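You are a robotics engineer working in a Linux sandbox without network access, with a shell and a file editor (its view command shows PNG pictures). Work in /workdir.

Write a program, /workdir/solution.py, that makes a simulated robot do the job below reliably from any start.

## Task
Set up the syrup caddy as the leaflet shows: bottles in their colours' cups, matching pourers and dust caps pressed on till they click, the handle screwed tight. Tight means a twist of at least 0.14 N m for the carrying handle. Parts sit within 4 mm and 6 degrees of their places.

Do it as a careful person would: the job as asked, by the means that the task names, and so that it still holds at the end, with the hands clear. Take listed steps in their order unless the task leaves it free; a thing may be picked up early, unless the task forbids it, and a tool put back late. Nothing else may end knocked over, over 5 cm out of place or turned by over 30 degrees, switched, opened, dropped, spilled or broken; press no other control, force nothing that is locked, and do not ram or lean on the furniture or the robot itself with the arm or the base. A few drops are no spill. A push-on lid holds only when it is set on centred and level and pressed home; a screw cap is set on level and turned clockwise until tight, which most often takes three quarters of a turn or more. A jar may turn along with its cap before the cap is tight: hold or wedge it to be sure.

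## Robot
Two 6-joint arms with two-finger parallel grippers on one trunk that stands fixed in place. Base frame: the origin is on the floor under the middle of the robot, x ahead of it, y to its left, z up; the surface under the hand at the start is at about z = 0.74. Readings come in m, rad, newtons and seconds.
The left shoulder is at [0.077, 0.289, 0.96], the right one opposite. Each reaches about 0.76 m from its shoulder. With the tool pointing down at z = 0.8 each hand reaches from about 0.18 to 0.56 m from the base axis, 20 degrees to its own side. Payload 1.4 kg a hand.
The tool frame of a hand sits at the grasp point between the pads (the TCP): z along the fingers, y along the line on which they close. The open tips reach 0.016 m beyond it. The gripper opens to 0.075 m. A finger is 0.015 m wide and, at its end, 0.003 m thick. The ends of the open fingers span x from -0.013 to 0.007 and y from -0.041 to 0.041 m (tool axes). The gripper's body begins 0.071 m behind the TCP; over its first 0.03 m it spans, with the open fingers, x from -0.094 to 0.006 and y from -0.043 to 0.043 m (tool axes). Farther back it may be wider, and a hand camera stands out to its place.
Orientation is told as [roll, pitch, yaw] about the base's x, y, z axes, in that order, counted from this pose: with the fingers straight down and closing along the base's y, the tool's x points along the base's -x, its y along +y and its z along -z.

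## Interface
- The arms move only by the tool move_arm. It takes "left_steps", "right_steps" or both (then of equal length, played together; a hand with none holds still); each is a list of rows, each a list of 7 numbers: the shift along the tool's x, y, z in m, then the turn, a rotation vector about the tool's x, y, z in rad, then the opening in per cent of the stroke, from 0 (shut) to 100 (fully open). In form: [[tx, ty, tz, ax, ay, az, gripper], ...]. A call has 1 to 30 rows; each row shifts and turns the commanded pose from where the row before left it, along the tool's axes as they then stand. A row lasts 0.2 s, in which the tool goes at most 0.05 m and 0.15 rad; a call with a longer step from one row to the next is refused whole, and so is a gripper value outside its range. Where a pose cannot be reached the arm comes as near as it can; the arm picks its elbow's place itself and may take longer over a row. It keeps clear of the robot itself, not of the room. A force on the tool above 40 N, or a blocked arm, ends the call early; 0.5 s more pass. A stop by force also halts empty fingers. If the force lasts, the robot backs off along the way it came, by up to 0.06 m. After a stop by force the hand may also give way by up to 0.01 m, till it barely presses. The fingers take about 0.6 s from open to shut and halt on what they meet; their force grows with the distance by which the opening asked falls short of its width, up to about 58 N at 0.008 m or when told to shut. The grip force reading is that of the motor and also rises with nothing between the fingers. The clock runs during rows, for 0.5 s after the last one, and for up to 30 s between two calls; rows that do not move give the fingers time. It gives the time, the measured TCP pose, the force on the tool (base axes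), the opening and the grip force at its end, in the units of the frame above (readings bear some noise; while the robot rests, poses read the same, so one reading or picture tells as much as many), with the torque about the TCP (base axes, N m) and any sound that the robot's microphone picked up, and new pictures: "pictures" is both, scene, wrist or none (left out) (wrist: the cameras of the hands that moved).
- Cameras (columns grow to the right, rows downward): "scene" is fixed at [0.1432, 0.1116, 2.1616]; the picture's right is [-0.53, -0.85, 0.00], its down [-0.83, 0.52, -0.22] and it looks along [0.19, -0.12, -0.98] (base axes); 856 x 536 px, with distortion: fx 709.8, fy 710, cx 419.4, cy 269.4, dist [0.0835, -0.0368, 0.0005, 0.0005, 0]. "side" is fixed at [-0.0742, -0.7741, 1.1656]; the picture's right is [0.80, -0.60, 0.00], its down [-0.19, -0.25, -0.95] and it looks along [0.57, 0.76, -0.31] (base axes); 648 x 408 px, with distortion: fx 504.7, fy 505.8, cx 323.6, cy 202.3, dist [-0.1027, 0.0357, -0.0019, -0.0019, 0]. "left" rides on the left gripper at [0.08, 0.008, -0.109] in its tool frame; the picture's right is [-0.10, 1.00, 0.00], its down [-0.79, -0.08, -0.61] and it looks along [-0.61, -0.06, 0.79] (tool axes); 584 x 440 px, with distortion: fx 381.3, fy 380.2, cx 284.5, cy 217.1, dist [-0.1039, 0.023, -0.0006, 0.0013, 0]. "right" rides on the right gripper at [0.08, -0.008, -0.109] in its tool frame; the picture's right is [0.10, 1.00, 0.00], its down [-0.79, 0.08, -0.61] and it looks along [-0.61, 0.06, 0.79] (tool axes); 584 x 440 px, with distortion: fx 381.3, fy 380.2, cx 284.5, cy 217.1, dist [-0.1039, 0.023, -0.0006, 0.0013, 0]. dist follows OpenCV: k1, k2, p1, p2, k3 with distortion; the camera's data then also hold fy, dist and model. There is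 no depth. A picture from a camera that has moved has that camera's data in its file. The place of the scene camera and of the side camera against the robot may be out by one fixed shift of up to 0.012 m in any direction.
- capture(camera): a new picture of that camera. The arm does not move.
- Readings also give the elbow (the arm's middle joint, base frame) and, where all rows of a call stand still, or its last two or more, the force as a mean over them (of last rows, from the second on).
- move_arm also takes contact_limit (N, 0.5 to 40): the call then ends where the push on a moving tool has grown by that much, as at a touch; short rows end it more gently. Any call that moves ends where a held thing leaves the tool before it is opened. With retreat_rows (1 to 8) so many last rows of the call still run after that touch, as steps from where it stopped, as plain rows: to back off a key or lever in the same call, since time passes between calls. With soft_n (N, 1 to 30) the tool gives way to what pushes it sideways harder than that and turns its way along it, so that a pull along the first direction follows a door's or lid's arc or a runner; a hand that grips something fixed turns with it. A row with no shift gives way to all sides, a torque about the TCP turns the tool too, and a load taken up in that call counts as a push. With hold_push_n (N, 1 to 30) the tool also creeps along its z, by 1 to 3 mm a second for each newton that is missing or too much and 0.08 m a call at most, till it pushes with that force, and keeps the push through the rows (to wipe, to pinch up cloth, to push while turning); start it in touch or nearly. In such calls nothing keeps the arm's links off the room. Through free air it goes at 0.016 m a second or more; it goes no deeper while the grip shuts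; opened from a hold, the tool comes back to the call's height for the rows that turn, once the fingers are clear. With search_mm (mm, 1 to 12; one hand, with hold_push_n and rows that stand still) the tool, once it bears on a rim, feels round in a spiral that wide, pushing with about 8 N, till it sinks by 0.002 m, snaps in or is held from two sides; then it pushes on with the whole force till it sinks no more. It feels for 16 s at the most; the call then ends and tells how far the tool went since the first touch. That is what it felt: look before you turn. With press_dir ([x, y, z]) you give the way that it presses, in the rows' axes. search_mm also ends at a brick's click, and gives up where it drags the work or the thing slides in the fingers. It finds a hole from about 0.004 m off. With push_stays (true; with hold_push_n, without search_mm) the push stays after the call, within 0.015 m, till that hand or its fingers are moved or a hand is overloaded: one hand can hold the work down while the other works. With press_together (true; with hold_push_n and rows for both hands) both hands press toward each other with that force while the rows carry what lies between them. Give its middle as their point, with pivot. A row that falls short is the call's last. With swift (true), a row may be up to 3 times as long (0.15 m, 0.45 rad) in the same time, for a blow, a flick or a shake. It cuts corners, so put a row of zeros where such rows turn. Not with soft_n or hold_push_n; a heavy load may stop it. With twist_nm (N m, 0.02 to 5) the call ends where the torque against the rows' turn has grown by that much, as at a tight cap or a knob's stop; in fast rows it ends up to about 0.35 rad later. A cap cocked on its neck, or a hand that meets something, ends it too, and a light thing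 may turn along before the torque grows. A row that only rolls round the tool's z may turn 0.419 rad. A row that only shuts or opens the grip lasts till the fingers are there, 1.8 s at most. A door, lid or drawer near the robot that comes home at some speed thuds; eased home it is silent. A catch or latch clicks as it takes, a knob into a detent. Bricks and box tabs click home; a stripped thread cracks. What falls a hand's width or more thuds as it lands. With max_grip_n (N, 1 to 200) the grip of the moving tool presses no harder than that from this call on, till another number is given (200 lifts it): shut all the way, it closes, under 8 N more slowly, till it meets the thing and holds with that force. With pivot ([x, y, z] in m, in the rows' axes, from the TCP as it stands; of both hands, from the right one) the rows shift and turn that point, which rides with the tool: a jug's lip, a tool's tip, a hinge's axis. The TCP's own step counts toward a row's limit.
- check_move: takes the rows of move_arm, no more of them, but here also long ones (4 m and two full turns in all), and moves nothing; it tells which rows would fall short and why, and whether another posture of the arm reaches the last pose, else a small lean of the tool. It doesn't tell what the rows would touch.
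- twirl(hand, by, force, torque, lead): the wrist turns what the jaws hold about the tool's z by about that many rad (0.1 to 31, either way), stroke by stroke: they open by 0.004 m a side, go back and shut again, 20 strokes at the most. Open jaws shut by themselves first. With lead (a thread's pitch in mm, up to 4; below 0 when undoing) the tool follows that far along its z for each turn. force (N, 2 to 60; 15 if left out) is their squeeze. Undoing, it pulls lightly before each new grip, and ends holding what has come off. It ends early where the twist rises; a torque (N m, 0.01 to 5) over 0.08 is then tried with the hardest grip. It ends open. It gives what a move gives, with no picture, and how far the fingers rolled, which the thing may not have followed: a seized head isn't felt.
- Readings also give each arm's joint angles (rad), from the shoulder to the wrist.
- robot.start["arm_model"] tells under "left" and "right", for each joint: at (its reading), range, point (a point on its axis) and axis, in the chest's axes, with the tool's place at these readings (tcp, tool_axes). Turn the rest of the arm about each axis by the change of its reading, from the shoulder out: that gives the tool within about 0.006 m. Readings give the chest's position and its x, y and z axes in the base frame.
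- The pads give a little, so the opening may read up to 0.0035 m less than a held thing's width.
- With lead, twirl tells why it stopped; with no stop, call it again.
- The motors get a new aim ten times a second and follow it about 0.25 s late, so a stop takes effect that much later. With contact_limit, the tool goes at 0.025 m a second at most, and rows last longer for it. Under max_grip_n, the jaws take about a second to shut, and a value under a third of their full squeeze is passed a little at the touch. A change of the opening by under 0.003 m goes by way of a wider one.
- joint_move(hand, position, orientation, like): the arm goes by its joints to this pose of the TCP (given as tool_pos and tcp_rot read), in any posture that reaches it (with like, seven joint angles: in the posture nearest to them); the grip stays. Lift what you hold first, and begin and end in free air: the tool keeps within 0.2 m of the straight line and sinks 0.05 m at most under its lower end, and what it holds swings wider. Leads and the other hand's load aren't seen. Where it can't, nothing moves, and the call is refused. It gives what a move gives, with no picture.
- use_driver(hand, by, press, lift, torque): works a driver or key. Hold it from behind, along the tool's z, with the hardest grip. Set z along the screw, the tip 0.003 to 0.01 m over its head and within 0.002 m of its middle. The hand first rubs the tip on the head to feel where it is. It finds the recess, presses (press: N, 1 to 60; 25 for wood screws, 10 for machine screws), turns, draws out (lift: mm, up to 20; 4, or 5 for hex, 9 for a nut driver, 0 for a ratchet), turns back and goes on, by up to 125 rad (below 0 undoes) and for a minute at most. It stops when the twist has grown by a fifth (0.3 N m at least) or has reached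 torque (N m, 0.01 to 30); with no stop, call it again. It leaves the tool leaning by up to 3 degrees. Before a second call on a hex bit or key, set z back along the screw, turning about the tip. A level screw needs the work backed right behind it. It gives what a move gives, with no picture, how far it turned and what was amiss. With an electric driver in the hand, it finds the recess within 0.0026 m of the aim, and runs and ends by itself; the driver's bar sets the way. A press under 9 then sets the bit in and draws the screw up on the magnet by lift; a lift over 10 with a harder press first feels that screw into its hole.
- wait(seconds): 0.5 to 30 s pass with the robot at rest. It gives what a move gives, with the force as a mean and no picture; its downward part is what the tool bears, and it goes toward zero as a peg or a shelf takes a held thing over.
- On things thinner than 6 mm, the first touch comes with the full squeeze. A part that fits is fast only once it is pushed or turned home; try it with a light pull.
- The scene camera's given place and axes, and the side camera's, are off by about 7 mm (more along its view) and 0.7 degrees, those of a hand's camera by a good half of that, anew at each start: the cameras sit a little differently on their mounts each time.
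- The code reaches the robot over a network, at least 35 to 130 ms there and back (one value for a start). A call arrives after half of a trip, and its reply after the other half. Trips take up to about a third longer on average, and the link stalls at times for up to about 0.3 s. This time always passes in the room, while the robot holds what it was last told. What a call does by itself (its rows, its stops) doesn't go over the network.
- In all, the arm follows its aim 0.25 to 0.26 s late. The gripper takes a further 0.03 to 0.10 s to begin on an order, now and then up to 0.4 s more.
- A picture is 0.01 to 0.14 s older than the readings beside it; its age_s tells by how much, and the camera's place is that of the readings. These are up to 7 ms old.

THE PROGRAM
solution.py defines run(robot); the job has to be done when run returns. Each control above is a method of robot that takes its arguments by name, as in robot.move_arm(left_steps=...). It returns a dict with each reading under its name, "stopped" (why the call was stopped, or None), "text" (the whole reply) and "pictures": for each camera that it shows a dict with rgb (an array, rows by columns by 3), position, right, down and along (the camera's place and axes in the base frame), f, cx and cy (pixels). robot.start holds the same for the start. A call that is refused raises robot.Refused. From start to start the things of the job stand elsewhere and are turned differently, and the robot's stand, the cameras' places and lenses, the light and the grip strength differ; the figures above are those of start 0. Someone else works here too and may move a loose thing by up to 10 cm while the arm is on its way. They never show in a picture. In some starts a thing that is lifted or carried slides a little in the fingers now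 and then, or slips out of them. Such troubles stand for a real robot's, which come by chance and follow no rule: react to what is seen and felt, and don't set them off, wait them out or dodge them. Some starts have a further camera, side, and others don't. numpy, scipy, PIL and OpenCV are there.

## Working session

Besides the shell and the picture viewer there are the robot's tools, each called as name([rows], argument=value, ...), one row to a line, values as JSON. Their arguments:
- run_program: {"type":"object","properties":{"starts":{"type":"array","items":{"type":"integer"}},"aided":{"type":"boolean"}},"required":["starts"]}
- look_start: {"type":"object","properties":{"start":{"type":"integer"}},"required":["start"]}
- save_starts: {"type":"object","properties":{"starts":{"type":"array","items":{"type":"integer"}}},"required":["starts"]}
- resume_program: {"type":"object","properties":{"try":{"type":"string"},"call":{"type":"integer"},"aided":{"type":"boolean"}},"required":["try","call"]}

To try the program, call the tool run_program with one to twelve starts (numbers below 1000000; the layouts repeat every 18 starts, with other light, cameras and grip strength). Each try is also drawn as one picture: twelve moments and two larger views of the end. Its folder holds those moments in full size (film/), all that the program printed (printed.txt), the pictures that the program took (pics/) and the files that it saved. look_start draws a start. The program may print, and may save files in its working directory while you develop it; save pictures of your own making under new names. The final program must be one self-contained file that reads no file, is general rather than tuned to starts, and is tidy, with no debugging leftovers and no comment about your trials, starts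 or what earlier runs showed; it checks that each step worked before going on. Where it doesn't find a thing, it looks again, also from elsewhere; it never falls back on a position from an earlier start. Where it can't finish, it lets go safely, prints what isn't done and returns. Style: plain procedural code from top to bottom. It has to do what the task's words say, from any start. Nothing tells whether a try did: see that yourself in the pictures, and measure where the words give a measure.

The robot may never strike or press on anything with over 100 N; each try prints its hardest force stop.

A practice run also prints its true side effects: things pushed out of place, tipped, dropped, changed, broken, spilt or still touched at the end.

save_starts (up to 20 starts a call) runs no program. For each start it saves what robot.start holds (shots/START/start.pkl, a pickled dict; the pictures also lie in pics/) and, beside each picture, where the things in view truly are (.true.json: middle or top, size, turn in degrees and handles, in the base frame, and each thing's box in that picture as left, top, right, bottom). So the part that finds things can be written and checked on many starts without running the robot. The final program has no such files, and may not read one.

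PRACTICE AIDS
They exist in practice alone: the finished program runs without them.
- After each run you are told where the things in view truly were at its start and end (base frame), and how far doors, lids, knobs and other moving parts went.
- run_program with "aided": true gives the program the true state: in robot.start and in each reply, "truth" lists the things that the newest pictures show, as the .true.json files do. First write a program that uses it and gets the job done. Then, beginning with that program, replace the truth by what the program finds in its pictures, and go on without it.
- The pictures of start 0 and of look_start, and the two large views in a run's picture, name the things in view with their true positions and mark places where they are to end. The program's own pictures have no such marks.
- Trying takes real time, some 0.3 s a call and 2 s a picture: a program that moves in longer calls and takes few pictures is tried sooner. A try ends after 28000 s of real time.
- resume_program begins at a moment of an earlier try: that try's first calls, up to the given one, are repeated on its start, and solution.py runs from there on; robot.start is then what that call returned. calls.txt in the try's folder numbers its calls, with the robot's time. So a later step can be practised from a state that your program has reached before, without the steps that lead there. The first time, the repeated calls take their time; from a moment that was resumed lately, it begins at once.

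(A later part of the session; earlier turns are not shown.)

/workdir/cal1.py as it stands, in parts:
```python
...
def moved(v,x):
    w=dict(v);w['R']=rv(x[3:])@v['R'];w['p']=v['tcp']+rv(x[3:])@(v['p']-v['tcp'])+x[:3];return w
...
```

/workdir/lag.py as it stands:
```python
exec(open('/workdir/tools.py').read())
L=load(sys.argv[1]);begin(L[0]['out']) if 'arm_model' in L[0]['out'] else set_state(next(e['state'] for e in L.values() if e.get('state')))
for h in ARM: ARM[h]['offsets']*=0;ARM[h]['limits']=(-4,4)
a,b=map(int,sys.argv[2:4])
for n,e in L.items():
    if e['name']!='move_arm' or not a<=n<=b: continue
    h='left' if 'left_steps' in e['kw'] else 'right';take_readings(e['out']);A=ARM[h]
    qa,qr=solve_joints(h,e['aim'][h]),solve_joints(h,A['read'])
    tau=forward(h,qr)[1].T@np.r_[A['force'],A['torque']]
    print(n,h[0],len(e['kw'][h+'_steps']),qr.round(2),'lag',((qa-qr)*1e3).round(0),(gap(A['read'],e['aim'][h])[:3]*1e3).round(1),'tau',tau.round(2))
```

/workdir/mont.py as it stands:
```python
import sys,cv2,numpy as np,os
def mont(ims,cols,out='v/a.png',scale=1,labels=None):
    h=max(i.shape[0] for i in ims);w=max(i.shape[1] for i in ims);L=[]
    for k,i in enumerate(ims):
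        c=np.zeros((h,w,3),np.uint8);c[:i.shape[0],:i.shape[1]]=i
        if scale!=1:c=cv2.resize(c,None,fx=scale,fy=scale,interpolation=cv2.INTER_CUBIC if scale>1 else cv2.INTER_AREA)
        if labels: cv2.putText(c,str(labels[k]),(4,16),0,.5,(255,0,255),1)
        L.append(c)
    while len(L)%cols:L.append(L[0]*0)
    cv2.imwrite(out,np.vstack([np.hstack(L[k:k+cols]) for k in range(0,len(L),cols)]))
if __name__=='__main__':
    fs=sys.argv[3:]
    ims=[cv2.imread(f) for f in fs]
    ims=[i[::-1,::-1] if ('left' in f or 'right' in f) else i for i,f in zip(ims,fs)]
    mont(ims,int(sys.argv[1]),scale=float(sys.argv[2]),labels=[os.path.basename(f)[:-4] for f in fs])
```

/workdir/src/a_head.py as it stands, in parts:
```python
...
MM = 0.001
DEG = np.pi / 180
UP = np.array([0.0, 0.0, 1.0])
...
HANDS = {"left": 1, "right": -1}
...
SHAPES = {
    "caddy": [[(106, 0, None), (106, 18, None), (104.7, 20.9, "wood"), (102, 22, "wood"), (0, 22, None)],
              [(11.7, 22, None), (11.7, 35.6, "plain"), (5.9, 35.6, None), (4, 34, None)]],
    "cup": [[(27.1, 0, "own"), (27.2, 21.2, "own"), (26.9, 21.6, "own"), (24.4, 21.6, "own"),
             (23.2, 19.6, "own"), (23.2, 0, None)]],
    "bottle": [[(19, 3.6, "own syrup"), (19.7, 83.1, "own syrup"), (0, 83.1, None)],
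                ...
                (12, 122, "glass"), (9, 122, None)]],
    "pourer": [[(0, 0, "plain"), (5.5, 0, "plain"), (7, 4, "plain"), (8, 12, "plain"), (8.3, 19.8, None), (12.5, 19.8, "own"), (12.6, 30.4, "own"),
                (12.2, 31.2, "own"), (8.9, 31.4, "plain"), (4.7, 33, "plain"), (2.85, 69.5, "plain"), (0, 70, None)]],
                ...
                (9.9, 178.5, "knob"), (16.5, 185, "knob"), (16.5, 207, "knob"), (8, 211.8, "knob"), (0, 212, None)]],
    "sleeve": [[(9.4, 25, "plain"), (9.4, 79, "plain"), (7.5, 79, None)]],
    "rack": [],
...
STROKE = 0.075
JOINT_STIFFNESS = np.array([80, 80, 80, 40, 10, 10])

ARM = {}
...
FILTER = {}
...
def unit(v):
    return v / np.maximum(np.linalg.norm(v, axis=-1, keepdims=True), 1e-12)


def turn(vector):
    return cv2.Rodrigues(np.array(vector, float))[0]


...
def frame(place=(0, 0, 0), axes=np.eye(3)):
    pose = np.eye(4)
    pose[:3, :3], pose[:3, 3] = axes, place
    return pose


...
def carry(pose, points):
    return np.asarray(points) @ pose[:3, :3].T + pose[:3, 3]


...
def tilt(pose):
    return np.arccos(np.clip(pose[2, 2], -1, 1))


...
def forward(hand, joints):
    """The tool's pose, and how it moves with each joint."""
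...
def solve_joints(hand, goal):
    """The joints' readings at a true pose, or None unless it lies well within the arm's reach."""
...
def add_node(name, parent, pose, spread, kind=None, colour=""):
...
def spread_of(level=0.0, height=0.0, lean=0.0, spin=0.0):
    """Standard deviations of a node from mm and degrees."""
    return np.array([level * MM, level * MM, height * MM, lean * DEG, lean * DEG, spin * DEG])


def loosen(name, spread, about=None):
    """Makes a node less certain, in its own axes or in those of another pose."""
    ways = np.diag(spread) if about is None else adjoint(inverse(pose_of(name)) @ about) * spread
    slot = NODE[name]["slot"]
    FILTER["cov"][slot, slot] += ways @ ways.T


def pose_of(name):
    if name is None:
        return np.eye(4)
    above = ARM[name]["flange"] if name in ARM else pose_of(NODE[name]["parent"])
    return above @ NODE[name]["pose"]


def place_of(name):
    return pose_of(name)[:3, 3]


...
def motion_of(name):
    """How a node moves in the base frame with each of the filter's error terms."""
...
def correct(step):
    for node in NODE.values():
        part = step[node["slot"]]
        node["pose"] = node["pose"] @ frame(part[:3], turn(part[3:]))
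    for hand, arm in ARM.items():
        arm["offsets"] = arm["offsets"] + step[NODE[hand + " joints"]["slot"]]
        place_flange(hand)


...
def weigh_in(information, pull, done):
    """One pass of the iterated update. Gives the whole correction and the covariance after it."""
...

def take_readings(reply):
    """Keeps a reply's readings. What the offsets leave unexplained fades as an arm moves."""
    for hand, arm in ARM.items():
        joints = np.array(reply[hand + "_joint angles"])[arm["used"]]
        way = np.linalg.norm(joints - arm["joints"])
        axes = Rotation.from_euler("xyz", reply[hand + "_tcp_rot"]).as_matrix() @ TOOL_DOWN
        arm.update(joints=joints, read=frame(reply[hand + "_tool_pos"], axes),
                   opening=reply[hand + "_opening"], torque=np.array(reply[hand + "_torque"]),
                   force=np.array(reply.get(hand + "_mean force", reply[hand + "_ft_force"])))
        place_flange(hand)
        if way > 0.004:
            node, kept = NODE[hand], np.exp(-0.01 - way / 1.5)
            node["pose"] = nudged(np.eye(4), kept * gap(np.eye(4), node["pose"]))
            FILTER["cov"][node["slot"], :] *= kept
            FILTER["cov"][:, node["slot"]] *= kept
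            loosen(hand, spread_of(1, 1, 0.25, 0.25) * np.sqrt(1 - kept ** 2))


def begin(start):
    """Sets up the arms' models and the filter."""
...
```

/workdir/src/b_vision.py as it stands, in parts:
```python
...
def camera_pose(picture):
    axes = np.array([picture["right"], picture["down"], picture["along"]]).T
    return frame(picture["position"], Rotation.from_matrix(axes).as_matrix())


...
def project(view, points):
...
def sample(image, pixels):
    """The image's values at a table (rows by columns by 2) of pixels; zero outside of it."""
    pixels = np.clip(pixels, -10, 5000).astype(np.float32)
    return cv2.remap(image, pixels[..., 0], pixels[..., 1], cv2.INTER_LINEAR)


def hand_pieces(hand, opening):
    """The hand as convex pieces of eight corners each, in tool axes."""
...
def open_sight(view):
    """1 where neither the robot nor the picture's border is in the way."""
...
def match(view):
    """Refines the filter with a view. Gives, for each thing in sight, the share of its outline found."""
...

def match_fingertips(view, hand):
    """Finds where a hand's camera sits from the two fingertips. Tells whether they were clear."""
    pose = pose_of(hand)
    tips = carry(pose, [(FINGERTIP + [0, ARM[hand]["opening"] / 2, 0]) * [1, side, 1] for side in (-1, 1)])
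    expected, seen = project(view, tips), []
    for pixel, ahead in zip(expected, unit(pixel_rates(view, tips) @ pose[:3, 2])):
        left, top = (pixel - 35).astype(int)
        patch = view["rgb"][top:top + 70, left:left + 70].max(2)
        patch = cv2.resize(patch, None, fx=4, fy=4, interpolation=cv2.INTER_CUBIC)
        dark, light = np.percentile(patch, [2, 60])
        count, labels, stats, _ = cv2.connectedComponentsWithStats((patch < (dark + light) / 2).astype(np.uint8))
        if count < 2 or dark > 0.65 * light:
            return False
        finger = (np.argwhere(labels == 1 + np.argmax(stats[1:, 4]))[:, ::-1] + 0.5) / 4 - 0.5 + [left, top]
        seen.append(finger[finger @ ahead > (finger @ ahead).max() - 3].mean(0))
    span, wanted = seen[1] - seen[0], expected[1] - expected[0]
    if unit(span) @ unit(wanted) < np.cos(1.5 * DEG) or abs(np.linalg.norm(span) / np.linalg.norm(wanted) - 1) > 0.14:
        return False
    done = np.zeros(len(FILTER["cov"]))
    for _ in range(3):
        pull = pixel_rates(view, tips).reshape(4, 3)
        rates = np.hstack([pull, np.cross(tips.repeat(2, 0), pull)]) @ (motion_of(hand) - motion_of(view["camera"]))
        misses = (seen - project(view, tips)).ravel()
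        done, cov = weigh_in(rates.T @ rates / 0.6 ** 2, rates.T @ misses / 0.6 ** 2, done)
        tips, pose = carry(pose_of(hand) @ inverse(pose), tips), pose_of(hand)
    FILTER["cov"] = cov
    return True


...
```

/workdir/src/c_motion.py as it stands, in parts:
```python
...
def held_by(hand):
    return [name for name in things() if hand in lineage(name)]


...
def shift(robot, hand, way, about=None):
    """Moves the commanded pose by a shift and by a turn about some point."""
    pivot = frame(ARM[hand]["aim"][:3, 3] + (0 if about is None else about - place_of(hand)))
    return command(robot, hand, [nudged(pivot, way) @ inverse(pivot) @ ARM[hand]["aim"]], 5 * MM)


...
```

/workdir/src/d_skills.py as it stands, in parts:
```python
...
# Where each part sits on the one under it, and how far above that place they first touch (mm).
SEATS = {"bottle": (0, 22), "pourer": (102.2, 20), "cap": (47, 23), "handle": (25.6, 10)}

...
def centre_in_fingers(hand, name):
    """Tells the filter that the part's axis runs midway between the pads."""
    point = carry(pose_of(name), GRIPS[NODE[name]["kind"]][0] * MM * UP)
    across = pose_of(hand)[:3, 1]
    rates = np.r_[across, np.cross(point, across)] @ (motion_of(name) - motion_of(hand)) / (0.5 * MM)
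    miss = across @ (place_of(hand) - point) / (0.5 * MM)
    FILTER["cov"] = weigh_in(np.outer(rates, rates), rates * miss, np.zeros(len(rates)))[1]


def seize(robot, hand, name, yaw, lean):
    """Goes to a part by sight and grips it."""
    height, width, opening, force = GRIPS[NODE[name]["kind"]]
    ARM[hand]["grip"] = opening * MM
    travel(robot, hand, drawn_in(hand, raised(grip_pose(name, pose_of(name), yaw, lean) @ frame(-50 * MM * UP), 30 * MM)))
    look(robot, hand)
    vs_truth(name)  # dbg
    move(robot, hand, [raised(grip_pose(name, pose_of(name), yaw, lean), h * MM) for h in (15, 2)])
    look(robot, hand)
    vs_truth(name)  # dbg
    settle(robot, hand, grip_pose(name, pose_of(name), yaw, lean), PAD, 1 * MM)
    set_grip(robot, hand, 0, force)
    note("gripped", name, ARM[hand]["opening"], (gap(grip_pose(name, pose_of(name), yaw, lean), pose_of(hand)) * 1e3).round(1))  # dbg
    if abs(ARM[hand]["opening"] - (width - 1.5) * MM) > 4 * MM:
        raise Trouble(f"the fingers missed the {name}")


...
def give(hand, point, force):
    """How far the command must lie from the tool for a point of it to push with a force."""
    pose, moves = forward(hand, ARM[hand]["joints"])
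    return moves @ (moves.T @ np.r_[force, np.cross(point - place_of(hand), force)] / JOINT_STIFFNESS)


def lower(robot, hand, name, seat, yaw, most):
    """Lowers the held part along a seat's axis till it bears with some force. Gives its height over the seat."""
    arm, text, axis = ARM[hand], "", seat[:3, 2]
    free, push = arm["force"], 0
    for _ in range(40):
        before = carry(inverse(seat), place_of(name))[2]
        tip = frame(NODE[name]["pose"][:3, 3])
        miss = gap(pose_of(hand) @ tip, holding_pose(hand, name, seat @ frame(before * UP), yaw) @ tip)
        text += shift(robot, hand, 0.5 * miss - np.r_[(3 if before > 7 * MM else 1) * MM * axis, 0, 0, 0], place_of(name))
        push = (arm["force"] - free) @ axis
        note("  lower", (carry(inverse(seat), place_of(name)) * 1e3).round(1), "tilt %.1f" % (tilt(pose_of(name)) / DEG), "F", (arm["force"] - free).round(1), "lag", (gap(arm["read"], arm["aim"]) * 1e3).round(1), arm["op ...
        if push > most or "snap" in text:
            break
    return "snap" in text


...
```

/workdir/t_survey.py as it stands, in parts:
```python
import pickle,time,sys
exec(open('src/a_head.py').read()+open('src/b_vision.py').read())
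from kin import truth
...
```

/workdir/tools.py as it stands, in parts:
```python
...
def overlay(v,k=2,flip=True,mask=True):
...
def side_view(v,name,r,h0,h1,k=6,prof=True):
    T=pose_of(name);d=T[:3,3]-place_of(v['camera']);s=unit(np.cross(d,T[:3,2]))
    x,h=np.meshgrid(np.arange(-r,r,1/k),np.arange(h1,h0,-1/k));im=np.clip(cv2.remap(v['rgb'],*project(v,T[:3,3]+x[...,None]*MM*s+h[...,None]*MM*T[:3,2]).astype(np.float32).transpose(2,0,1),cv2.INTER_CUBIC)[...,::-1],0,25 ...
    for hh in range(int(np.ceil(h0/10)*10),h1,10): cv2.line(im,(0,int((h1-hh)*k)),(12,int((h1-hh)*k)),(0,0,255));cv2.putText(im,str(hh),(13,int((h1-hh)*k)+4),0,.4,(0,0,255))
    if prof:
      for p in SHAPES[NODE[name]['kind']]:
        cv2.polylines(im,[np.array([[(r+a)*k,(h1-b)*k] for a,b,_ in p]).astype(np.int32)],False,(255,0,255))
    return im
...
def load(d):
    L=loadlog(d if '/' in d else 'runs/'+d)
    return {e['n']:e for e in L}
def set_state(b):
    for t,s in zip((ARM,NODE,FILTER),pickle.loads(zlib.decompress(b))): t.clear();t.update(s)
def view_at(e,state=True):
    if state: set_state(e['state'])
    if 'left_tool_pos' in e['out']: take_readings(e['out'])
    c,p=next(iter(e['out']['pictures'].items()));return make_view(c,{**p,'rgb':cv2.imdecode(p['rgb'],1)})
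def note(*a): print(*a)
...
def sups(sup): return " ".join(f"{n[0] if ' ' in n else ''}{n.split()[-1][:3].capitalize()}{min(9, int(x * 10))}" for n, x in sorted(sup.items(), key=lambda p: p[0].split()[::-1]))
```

View /workdir/v/a.png

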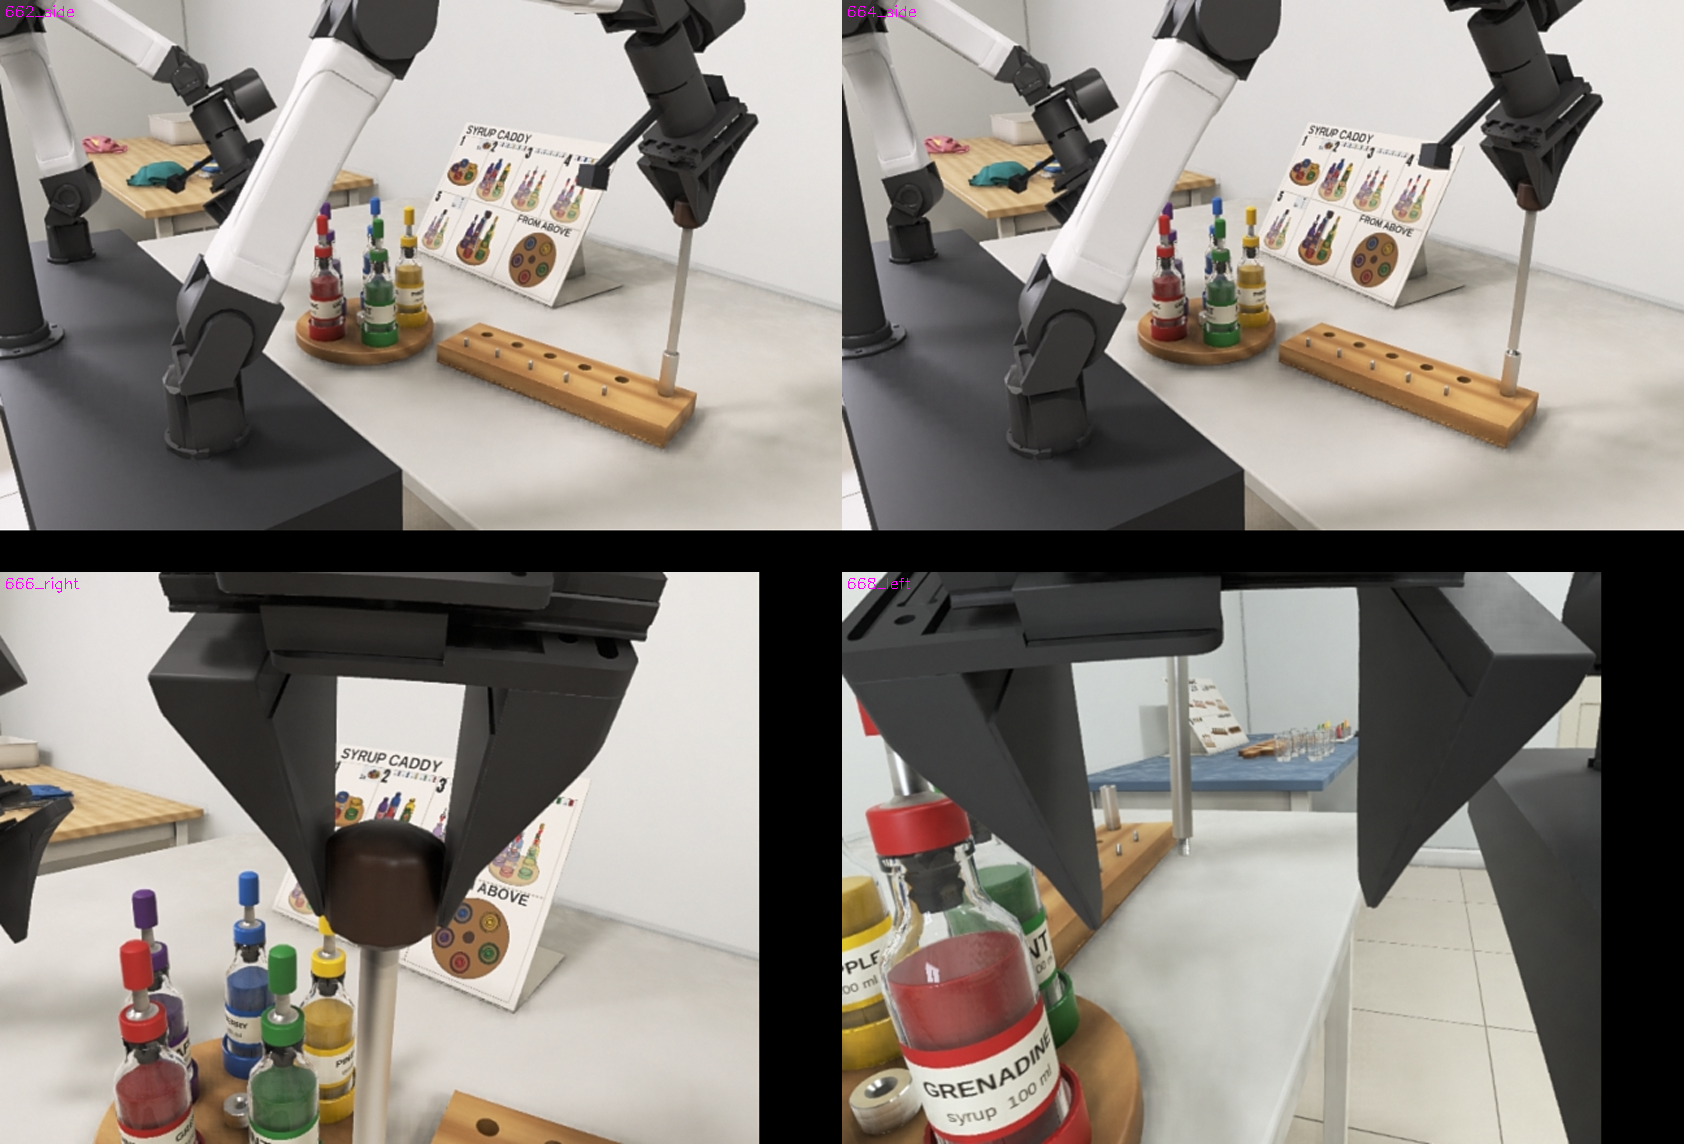

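```bash
cd /workdir && cat > t6.py <<'E'
exec(open('/workdir/tools.py').read())
L=load('007_start0')
v=view_at(L[617]);SH=SHAPES['handle'];SHAPES['handle']=[];print(sups(match(v)));SHAPES['handle']=SH
sv=[side_view(v,'handle',16,-25,45,8)]
print(place_of('handle'),pose_of('handle')[:3,2])
v=view_at(L[616]);sv.append(side_view(v,'handle',24,150,220,8))
v=view_at(L[599]);match(v);sv.append(side_view(v,'handle',24,150,220,8))
v=view_at(L[617]);match(v);sv.append(side_view(v,'red bottle',24,80,150,8))
for n in L:
    if 233<n<346 and L[n]['name']=='capture':
        v=view_at(L[n])
        if held_by('right') and place_of(held_by('right')[0])[2]>.895 and len(sv)<8:
            match(v);c=held_by('right')[0].split()[0];sv.append(side_view(v,c+' bottle',18,95,165,8)) if 'left' in v['camera'] else sv.append(side_view(v,c+' pourer',14,-10,36,12))
H=max(i.shape[0] for i in sv);a=[np.pad(i,((0,H-i.shape[0]),(0,2),(0,0))) for i in sv];mont([np.hstack(a[:4]),np.hstack(a[4:])],1)
# stiffness fit
X=[]
set_state(L[617]['state']);h='right';ARM[h]['offsets']*=0
for n,e in L.items():
    if e['name']=='move_arm' and 'right_steps' in e['kw']:
        take_readings(e['out']);A=ARM[h];qa,qr=solve_joints(h,e['aim'][h]),solve_joints(h,A['read'])
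        if qa is not None and qr is not None: X.append(np.r_[qa-qr,forward(h,qr)[1].T@np.r_[A['force'],A['torque']],np.linalg.norm(A['force'])])
        if n in(420,460,500,550,591): print(n,A['force'],((qa-qr)*1e3).round(),X[-1][6:12].round(2),(forward(h,qr)[1].T@[0,0,10,0,0,0]).round(2))
E
python3 t6.py; python3 lag.py 006_start0 212 216;python3 lag.py 006_start0 244 247
```

```text
gBot7 rBot7 yBot7 Cad8 gCup9 rCup8 yCup9 rPou8 Sle9
[ 0.33596935 -0.16771948  0.82616841] [ 0.00186934 -0.00117839  1.00001407]
212 r 2 [0.7  0.77 1.05 0.82 1.53 0.01] lag [-4.  5. -8. -3.  1. -3.] [ 3.3 -0.1  0.2] tau [-0.19 -0.36 -0.2  -0.    0.06 -0.02]
213 r 2 [0.7  0.77 1.05 0.82 1.53 0.01] lag [-4.  4. -2. -7.  2. -2.] [ 3.3 -0.6 -0.7] tau [-0.47 -1.55 -0.97 -0.16  0.07  0.02]
214 r 5 [0.71 0.77 1.06 0.81 1.54 0.01] lag [-6. 20.  6.  5.  2. -3.] [ -0.4  -5.  -12.7] tau [-0.57 -7.55 -4.15 -0.28  0.03 -0.02]
215 r 5 [0.7  0.78 1.07 0.79 1.54 0.01] lag [-3. 41.  1. 31.  3. -3.] [ -6.4  -8.  -23.3] tau [ -0.2  -12.    -6.12   0.01  -0.13  -0.01]
216 r 5 [0.7  0.79 1.08 0.77 1.54 0.01] lag [-2. 51.  3. 57.  3. -1.] [-12.7 -12.9 -30.8] tau [  0.32 -14.66  -7.95  -0.58  -0.29   0.06]
244 r 2 [0.83 0.65 1.24 0.83 1.52 0.02] lag [ -1.  14. -17.   3.   1.  -4.] [ 2.8  1.7 -1.5] tau [ 0.23 -0.19  0.62  0.78 -0.05  0.04]
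245 r 2 [0.83 0.65 1.23 0.83 1.52 0.02] lag [-2. 15. -7. -7.  1. -5.] [ 2.9  1.4 -4.2] tau [ 0.26 -2.65 -1.48  0.01 -0.1   0.08]
246 r 4 [0.83 0.65 1.25 0.82 1.53 0.02] lag [ -4.  35. -10.  11.   1.  -6.] [  0.6  -3.  -13.9] tau [-0.19 -9.19 -5.19 -0.14 -0.08  0.05]
247 r 4 [0.83 0.67 1.24 0.83 1.53 0.02] lag [-6. 38.  5. 10.  2. -6.] [ -1.8  -6.9 -19.7] tau [ -0.25 -11.71  -6.14   0.23  -0.04  -0.01]Traceback (most recent call last):
  File "/workdir/t6.py", line 6, in <module>
    v=view_at(L[616]);sv.append(side_view(v,'handle',24,150,220,8))
  File "<string>", line 86, in view_at
  File "<string>", line 84, in set_state
TypeError: a bytes-like object is required, not 'NoneType'
```

View /workdir/v/a.png

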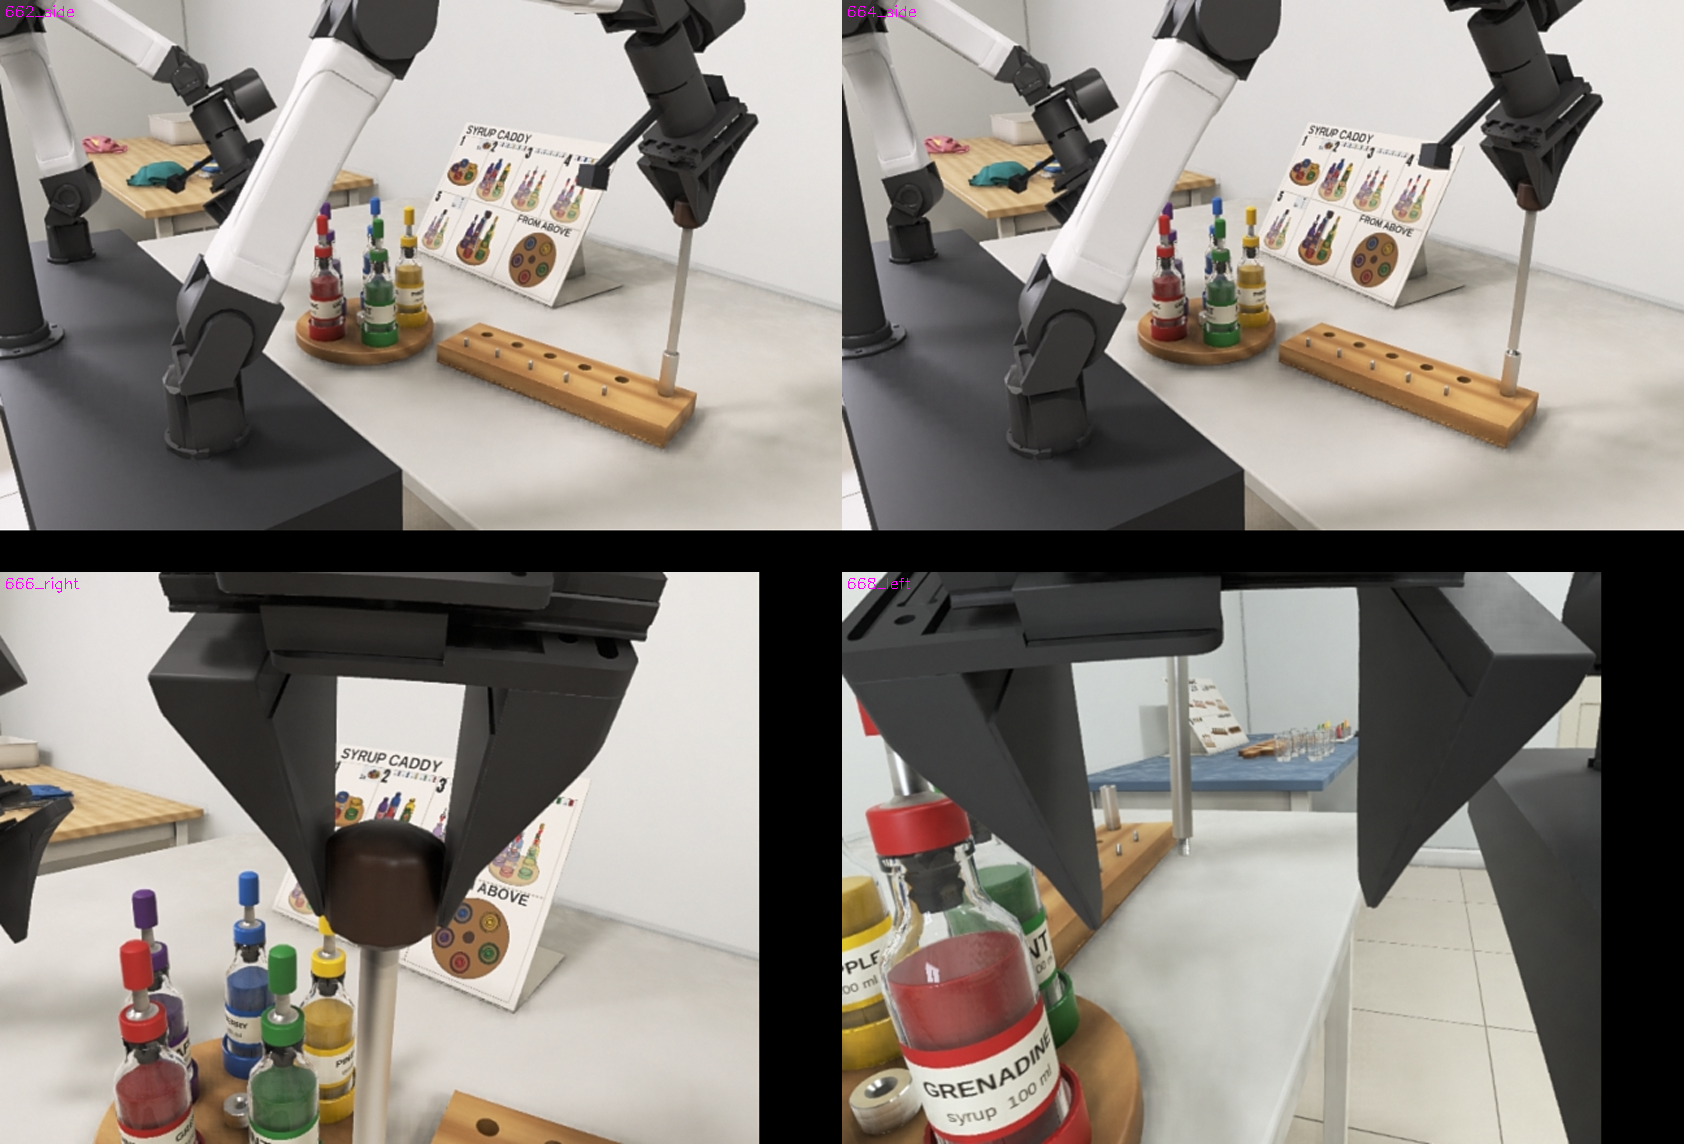

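```bash
cd /workdir && sed -i 's/L\[616\]/L[615]/' t6.py && python3 t6.py && python3 lag.py 007_start0 537 553 | cut -d']' -f2-; python3 - <<'E'
exec(open('/workdir/tools.py').read())
L=load('007_start0')
for n in (538,545,550): print(L[n]['out']['right_ft_force'],L[n]['out']['right_torque'])
L=load('006_start0')
for n in (213,214,215,216): print(L[n]['out']['right_ft_force'],L[n]['out']['right_torque'])
begin(L[0]['out']);print(ARM['right']['points'].round(3),ARM['right']['lines'].round(2),ARM['right']['tool'][:3,3])
E
```

```text
gBot7 rBot7 yBot7 Cad8 gCup9 rCup8 yCup9 rPou8 Sle9
[ 0.33596935 -0.16771948  0.82616841] [ 0.00186934 -0.00117839  1.00001407]
420 [0.7 0.2 8.1] [ -3.  23. -29.  49.  -6.  -3.] [-0.16 -4.07 -2.75 -0.72  0.04 -0.01] [ 0.   -5.12 -3.33 -0.81 -0.07  0.02]
460 [-1.6 -0.7  6.8] [-5. 13. -7. 17.  1. -4.] [ 0.36 -3.13 -1.71  0.01 -0.16  0.04] [ 0.   -4.7  -3.11 -0.59 -0.07  0.02]
500 [-0.5 -0.6  7.3] [ -3.  25. -37.  38.   0.   0.] [-0.08 -3.35 -2.07 -0.23 -0.   -0.03] [ 0.   -4.68 -3.14 -0.62 -0.06  0.02]
550 [-0.3 -0.3 10.7] [ -8.  20. -12.  61.  -6. -13.] [ 0.02 -4.1  -3.49 -0.88 -0.06  0.01] [ 0.   -3.89 -3.42 -0.96 -0.06  0.02]
591 [-2.2  0.1  6.1] [ -6.  18. -27.  29.   4. -12.] [ 0.55 -2.32 -1.4   0.05 -0.29  0.09] [ 0.   -3.91 -3.13 -0.64 -0.08  0.02]
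[-0.6, 0.4, 0.5] [-0.03, -0.01, 0.01]
[-0.4, -0.3, 7.8] [0.0, -0.01, -0.01]
[-0.3, -0.3, 10.7] [-0.04, 0.03, 0.01]
[0.6, -0.6, 3.2] [-0.01, 0.12, -0.02]
[-1.5, -2.8, 15.4] [-0.1, 0.2, 0.03]
[-5.0, -5.0, 24.6] [-0.16, 0.26, 0.07]
[-5.1, -3.7, 29.6] [-0.16, 0.22, 0.03]
[[ 0.06  -0.3    0.919]
 [ 0.075 -0.313  0.96 ]
 [ 0.092 -0.326  1.223]
 [ 0.284 -0.484  1.266]
 [ 0.315 -0.509  1.192]
 [ 0.284 -0.484  1.157]] [[ 0.    0.    1.  ]
 [ 0.63  0.77  0.  ]
 [ 0.63  0.77  0.  ]
 [ 0.63  0.77  0.  ]
 [-0.77  0.63 -0.  ]
 [-0.   -0.01 -1.  ]] [ 0.24010604 -0.48489616  1.0259    ]Traceback (most recent call last):
  File "/workdir/lag.py", line 2, in <module>
    L=load(sys.argv[1]);begin(L[0]['out']) if 'arm_model' in L[0]['out'] else set_state(next(e['state'] for e in L.values() if e.get('state')))
                        ~~~~~^^^^^^^^^^^^^
  File "<string>", line 289, in begin
KeyError: 'scene'
```

View /workdir/v/a.png

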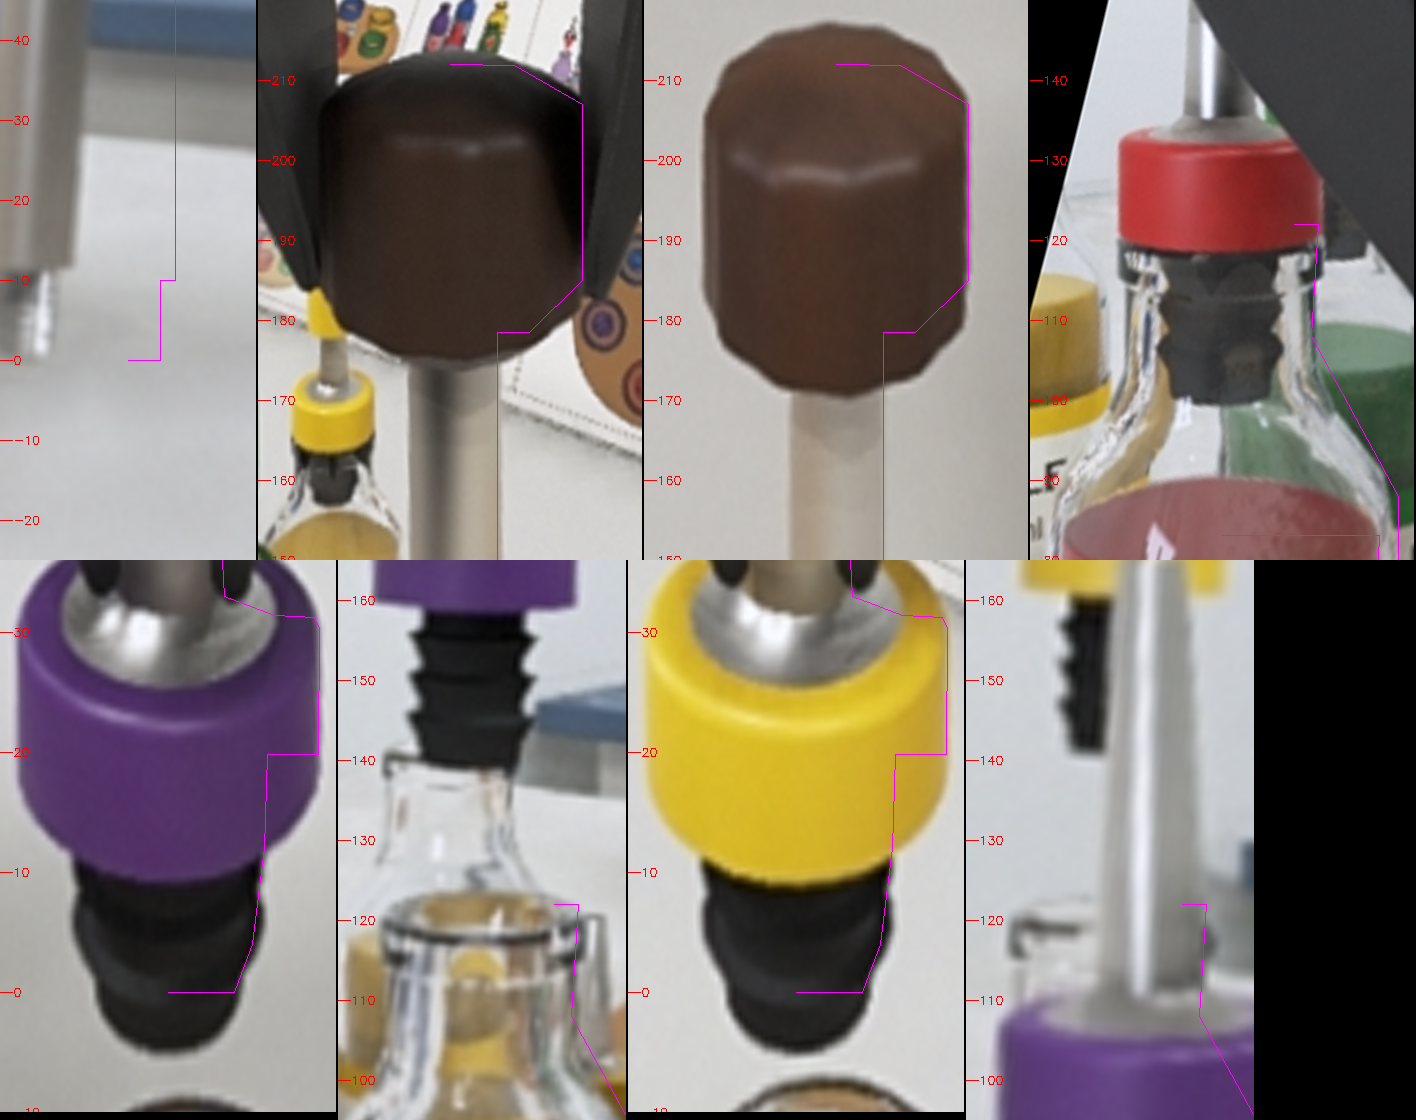

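```bash
cd /workdir && python3 - <<'E'
s=open('src/a_head.py').read()
a=s.index('    "pourer": [[(0, 0');b=s.index('    "sleeve": [[')
s=s[:a]+'''    "pourer": [[(0, 0, "plain"), (5.7, 0, "plain"), (6.1, 3.5, "plain"), (7.9, 6.5, None), (7.9, 19.8, None),
                (12.5, 19.8, "own"), (12.6, 30.4, "own"), (12.2, 31.2, "own"), (8.9, 31.4, "plain"),
                (4.7, 33, "plain"), (2.85, 69.5, "plain"), (0, 70, None)]],
    "cap": [[(0, 0, "own"), (7.9, 0, "own"), (7.7, 22.4, "own"), (5, 24.7, "own"), (0, 25, None)]],
    "handle": [[(0, 0, None), (3, 0, None), (3, 11.5, "plain"), (5.9, 11.5, "plain"), (5.9, 179, None),
                (9.9, 179, "knob"), (16.5, 182.5, "knob"), (16.5, 206.5, "knob"), (8, 211.5, "knob"), (0, 212, None)]],
'''+s[b:]
s=s.replace('(5.9, 35.6, None), (4, 34, None)','(5.9, 35.6, None), (3, 33, None)')
s=s.replace('np.array([80, 80, 80, 40, 10, 10])','np.array([200, 200, 200, 17, 10, 10])')
open('src/a_head.py','w').write(s)
s=open('src/b_vision.py').read()
s=s.replace('''def match_fingertips(''','''def match_rod(view):
    """Finds how the handle's rod hangs from its knob, which may be too far off for a plain match."""
    pose = pose_of("handle")
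    knob, radius = carry(pose, 192 * MM * UP), 5.9 * MM
    aside = unit(np.cross(knob - place_of(view["camera"]), pose[:3, 2]))
    slopes, lengths = np.arange(-0.2, 0.2, 0.002), np.arange(25, 178, 3) * MM
    middles = knob + lengths[:, None] * (slopes[:, None, None] * aside - pose[:3, 2])
    step = np.linalg.norm(knob - place_of(view["camera"])) / view["focal"][0]
    free, scores = sample(open_sight(view), project(view, middles)), []
    for side in (-1, 1):
        inner, outer = (sample(view["rgb"], project(view, middles + side * (radius + k * step) * aside)) for k in (-1, 1))
        scores.append((np.minimum(np.linalg.norm(outer - inner, axis=2) / 25, 1) * free).mean(1))
    score = np.sqrt(scores[0] * scores[1])
    best = np.argmax(score)
    rival = score[abs(slopes - slopes[best]) > 0.025].max()
    note("rod", view["camera"], round(slopes[best], 3), round(score[best], 2), round(rival, 2))  # dbg
    if score[best] < 1.15 * rival + 0.02:
        return False
    about = np.cross(aside, pose[:3, 2])
    tell(np.r_[0, 0, 0, about] @ (motion_of("handle") - motion_of(view["camera"])), slopes[best], 0.006)
    return True


def match_fingertips(''')
open('src/b_vision.py','w').write(s)
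s=open('src/a_head.py').read()
s=s.replace('''def take_readings(''','''def tell(rates, miss, spread):
    """Tells the filter how far one linear function of its error terms is off."""
    FILTER["cov"] = weigh_in(np.outer(rates, rates) / spread ** 2, rates * miss / spread ** 2, np.zeros(len(rates)))[1]


def take_readings(''')
s=s.replace('''        node["pose"] = node["pose"] @ frame(part[:3], turn(part[3:]))
''','''        moved = node["pose"] @ frame(part[:3], turn(part[3:]))
        node["pose"] = frame(moved[:3, 3], turn(cv2.Rodrigues(moved[:3, :3])[0]))
''') if False else s
open('src/a_head.py','w').write(s)
s=open('src/d_skills.py').read()
a=s.index('    rates = np.r_[across');b=s.index('def seize')
s=s[:a]+'''    rates = np.r_[across, np.cross(point, across)] @ (motion_of(name) - motion_of(hand))
    tell(rates, across @ (place_of(hand) - point), 0.5 * MM)


'''+s[b:]
s=s.replace('"cap": (47, 23), "handle": (25.6, 10)','"cap": (51.4, 19), "handle": (24.1, 11.5)')
s=s.replace('''        text += shift(robot, hand, 0.5 * miss - np.r_[(3 if before > 7 * MM else 1) * MM * axis, 0, 0, 0], place_of(name))
''','''        if push > 2.5:
            text += shift(robot, hand, 0.4 * miss + give(hand, place_of(name), -2 * axis))
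        else:
            text += shift(robot, hand, 0.5 * miss - np.r_[(1.5 if before > 7 * MM else 1) * MM * axis, 0, 0, 0], place_of(name))
''')
open('src/d_skills.py','w').write(s)
E
cat > t7.py <<'E'
exec(open('/workdir/tools.py').read())
L=load('007_start0')
v=view_at(L[615]);print(np.linalg.svd(ARM['right']['tool'][:3,:3])[1],np.linalg.svd(pose_of('handle')[:3,:3])[1])
loosen('handle',spread_of(1,.7,4),pose_of('handle')@frame(.19*UP));match_rod(v);print(sups(match(v)),place_of('handle'));a=overlay(v,1.3)
take_readings(L[616]['out']);v=view_at(L[617],False);match_rod(v);print(sups(match(v)),place_of('handle'),tilt(pose_of('handle'))/DEG);match_rod(v);b=overlay(v,1.3)
ims=[a,b]
for n in (607,):
  v=view_at(L[n]);p=L[n]['out']['pictures']['side'];add_node('side camera',None,camera_pose(p),spread_of(11,15,.7,.7));match(v)
  im=cv2.resize(np.clip(v['rgb'][...,::-1]*1.5,0,255).astype(np.uint8),None,fx=3,fy=3)
  for h in HANDS:
    for pc in hand_pieces(h,ARM[h]['opening']): cv2.polylines(im,[cv2.convexHull((project(v,carry(pose_of(h),pc))*3+1).astype(np.int32))],True,(255,0,255))
  ims+=[im[:572,1150:1900],im[80:652,100:850]]
mont(ims,2)
E
python3 t7.py
```

```text
[1.00004606 1.00004602 1.00000005] [1.00018427 1.00018407 1.0000002 ]
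rod right camera 0.01 0.41 0.3
bBot6 gBot5 pBot4 rBot6 yBot6 Cad9 bCap9 gCap9 pCap9 rCap9 bCup9 pCup4 yCup6 Han4 bPou7 gPou8 pPou5 rPou8 yPou8 [ 0.3416271  -0.16446038  0.82858975]
rod left camera -0.042 0.55 0.34
gBot7 rBot7 yBot8 Cad8 gCup9 rCup8 yCup9 Han9 rPou8 Sle9 [ 0.34769666 -0.16027561  0.82838533] 3.7371246265381597
rod left camera 0.002 0.55 0.33
```

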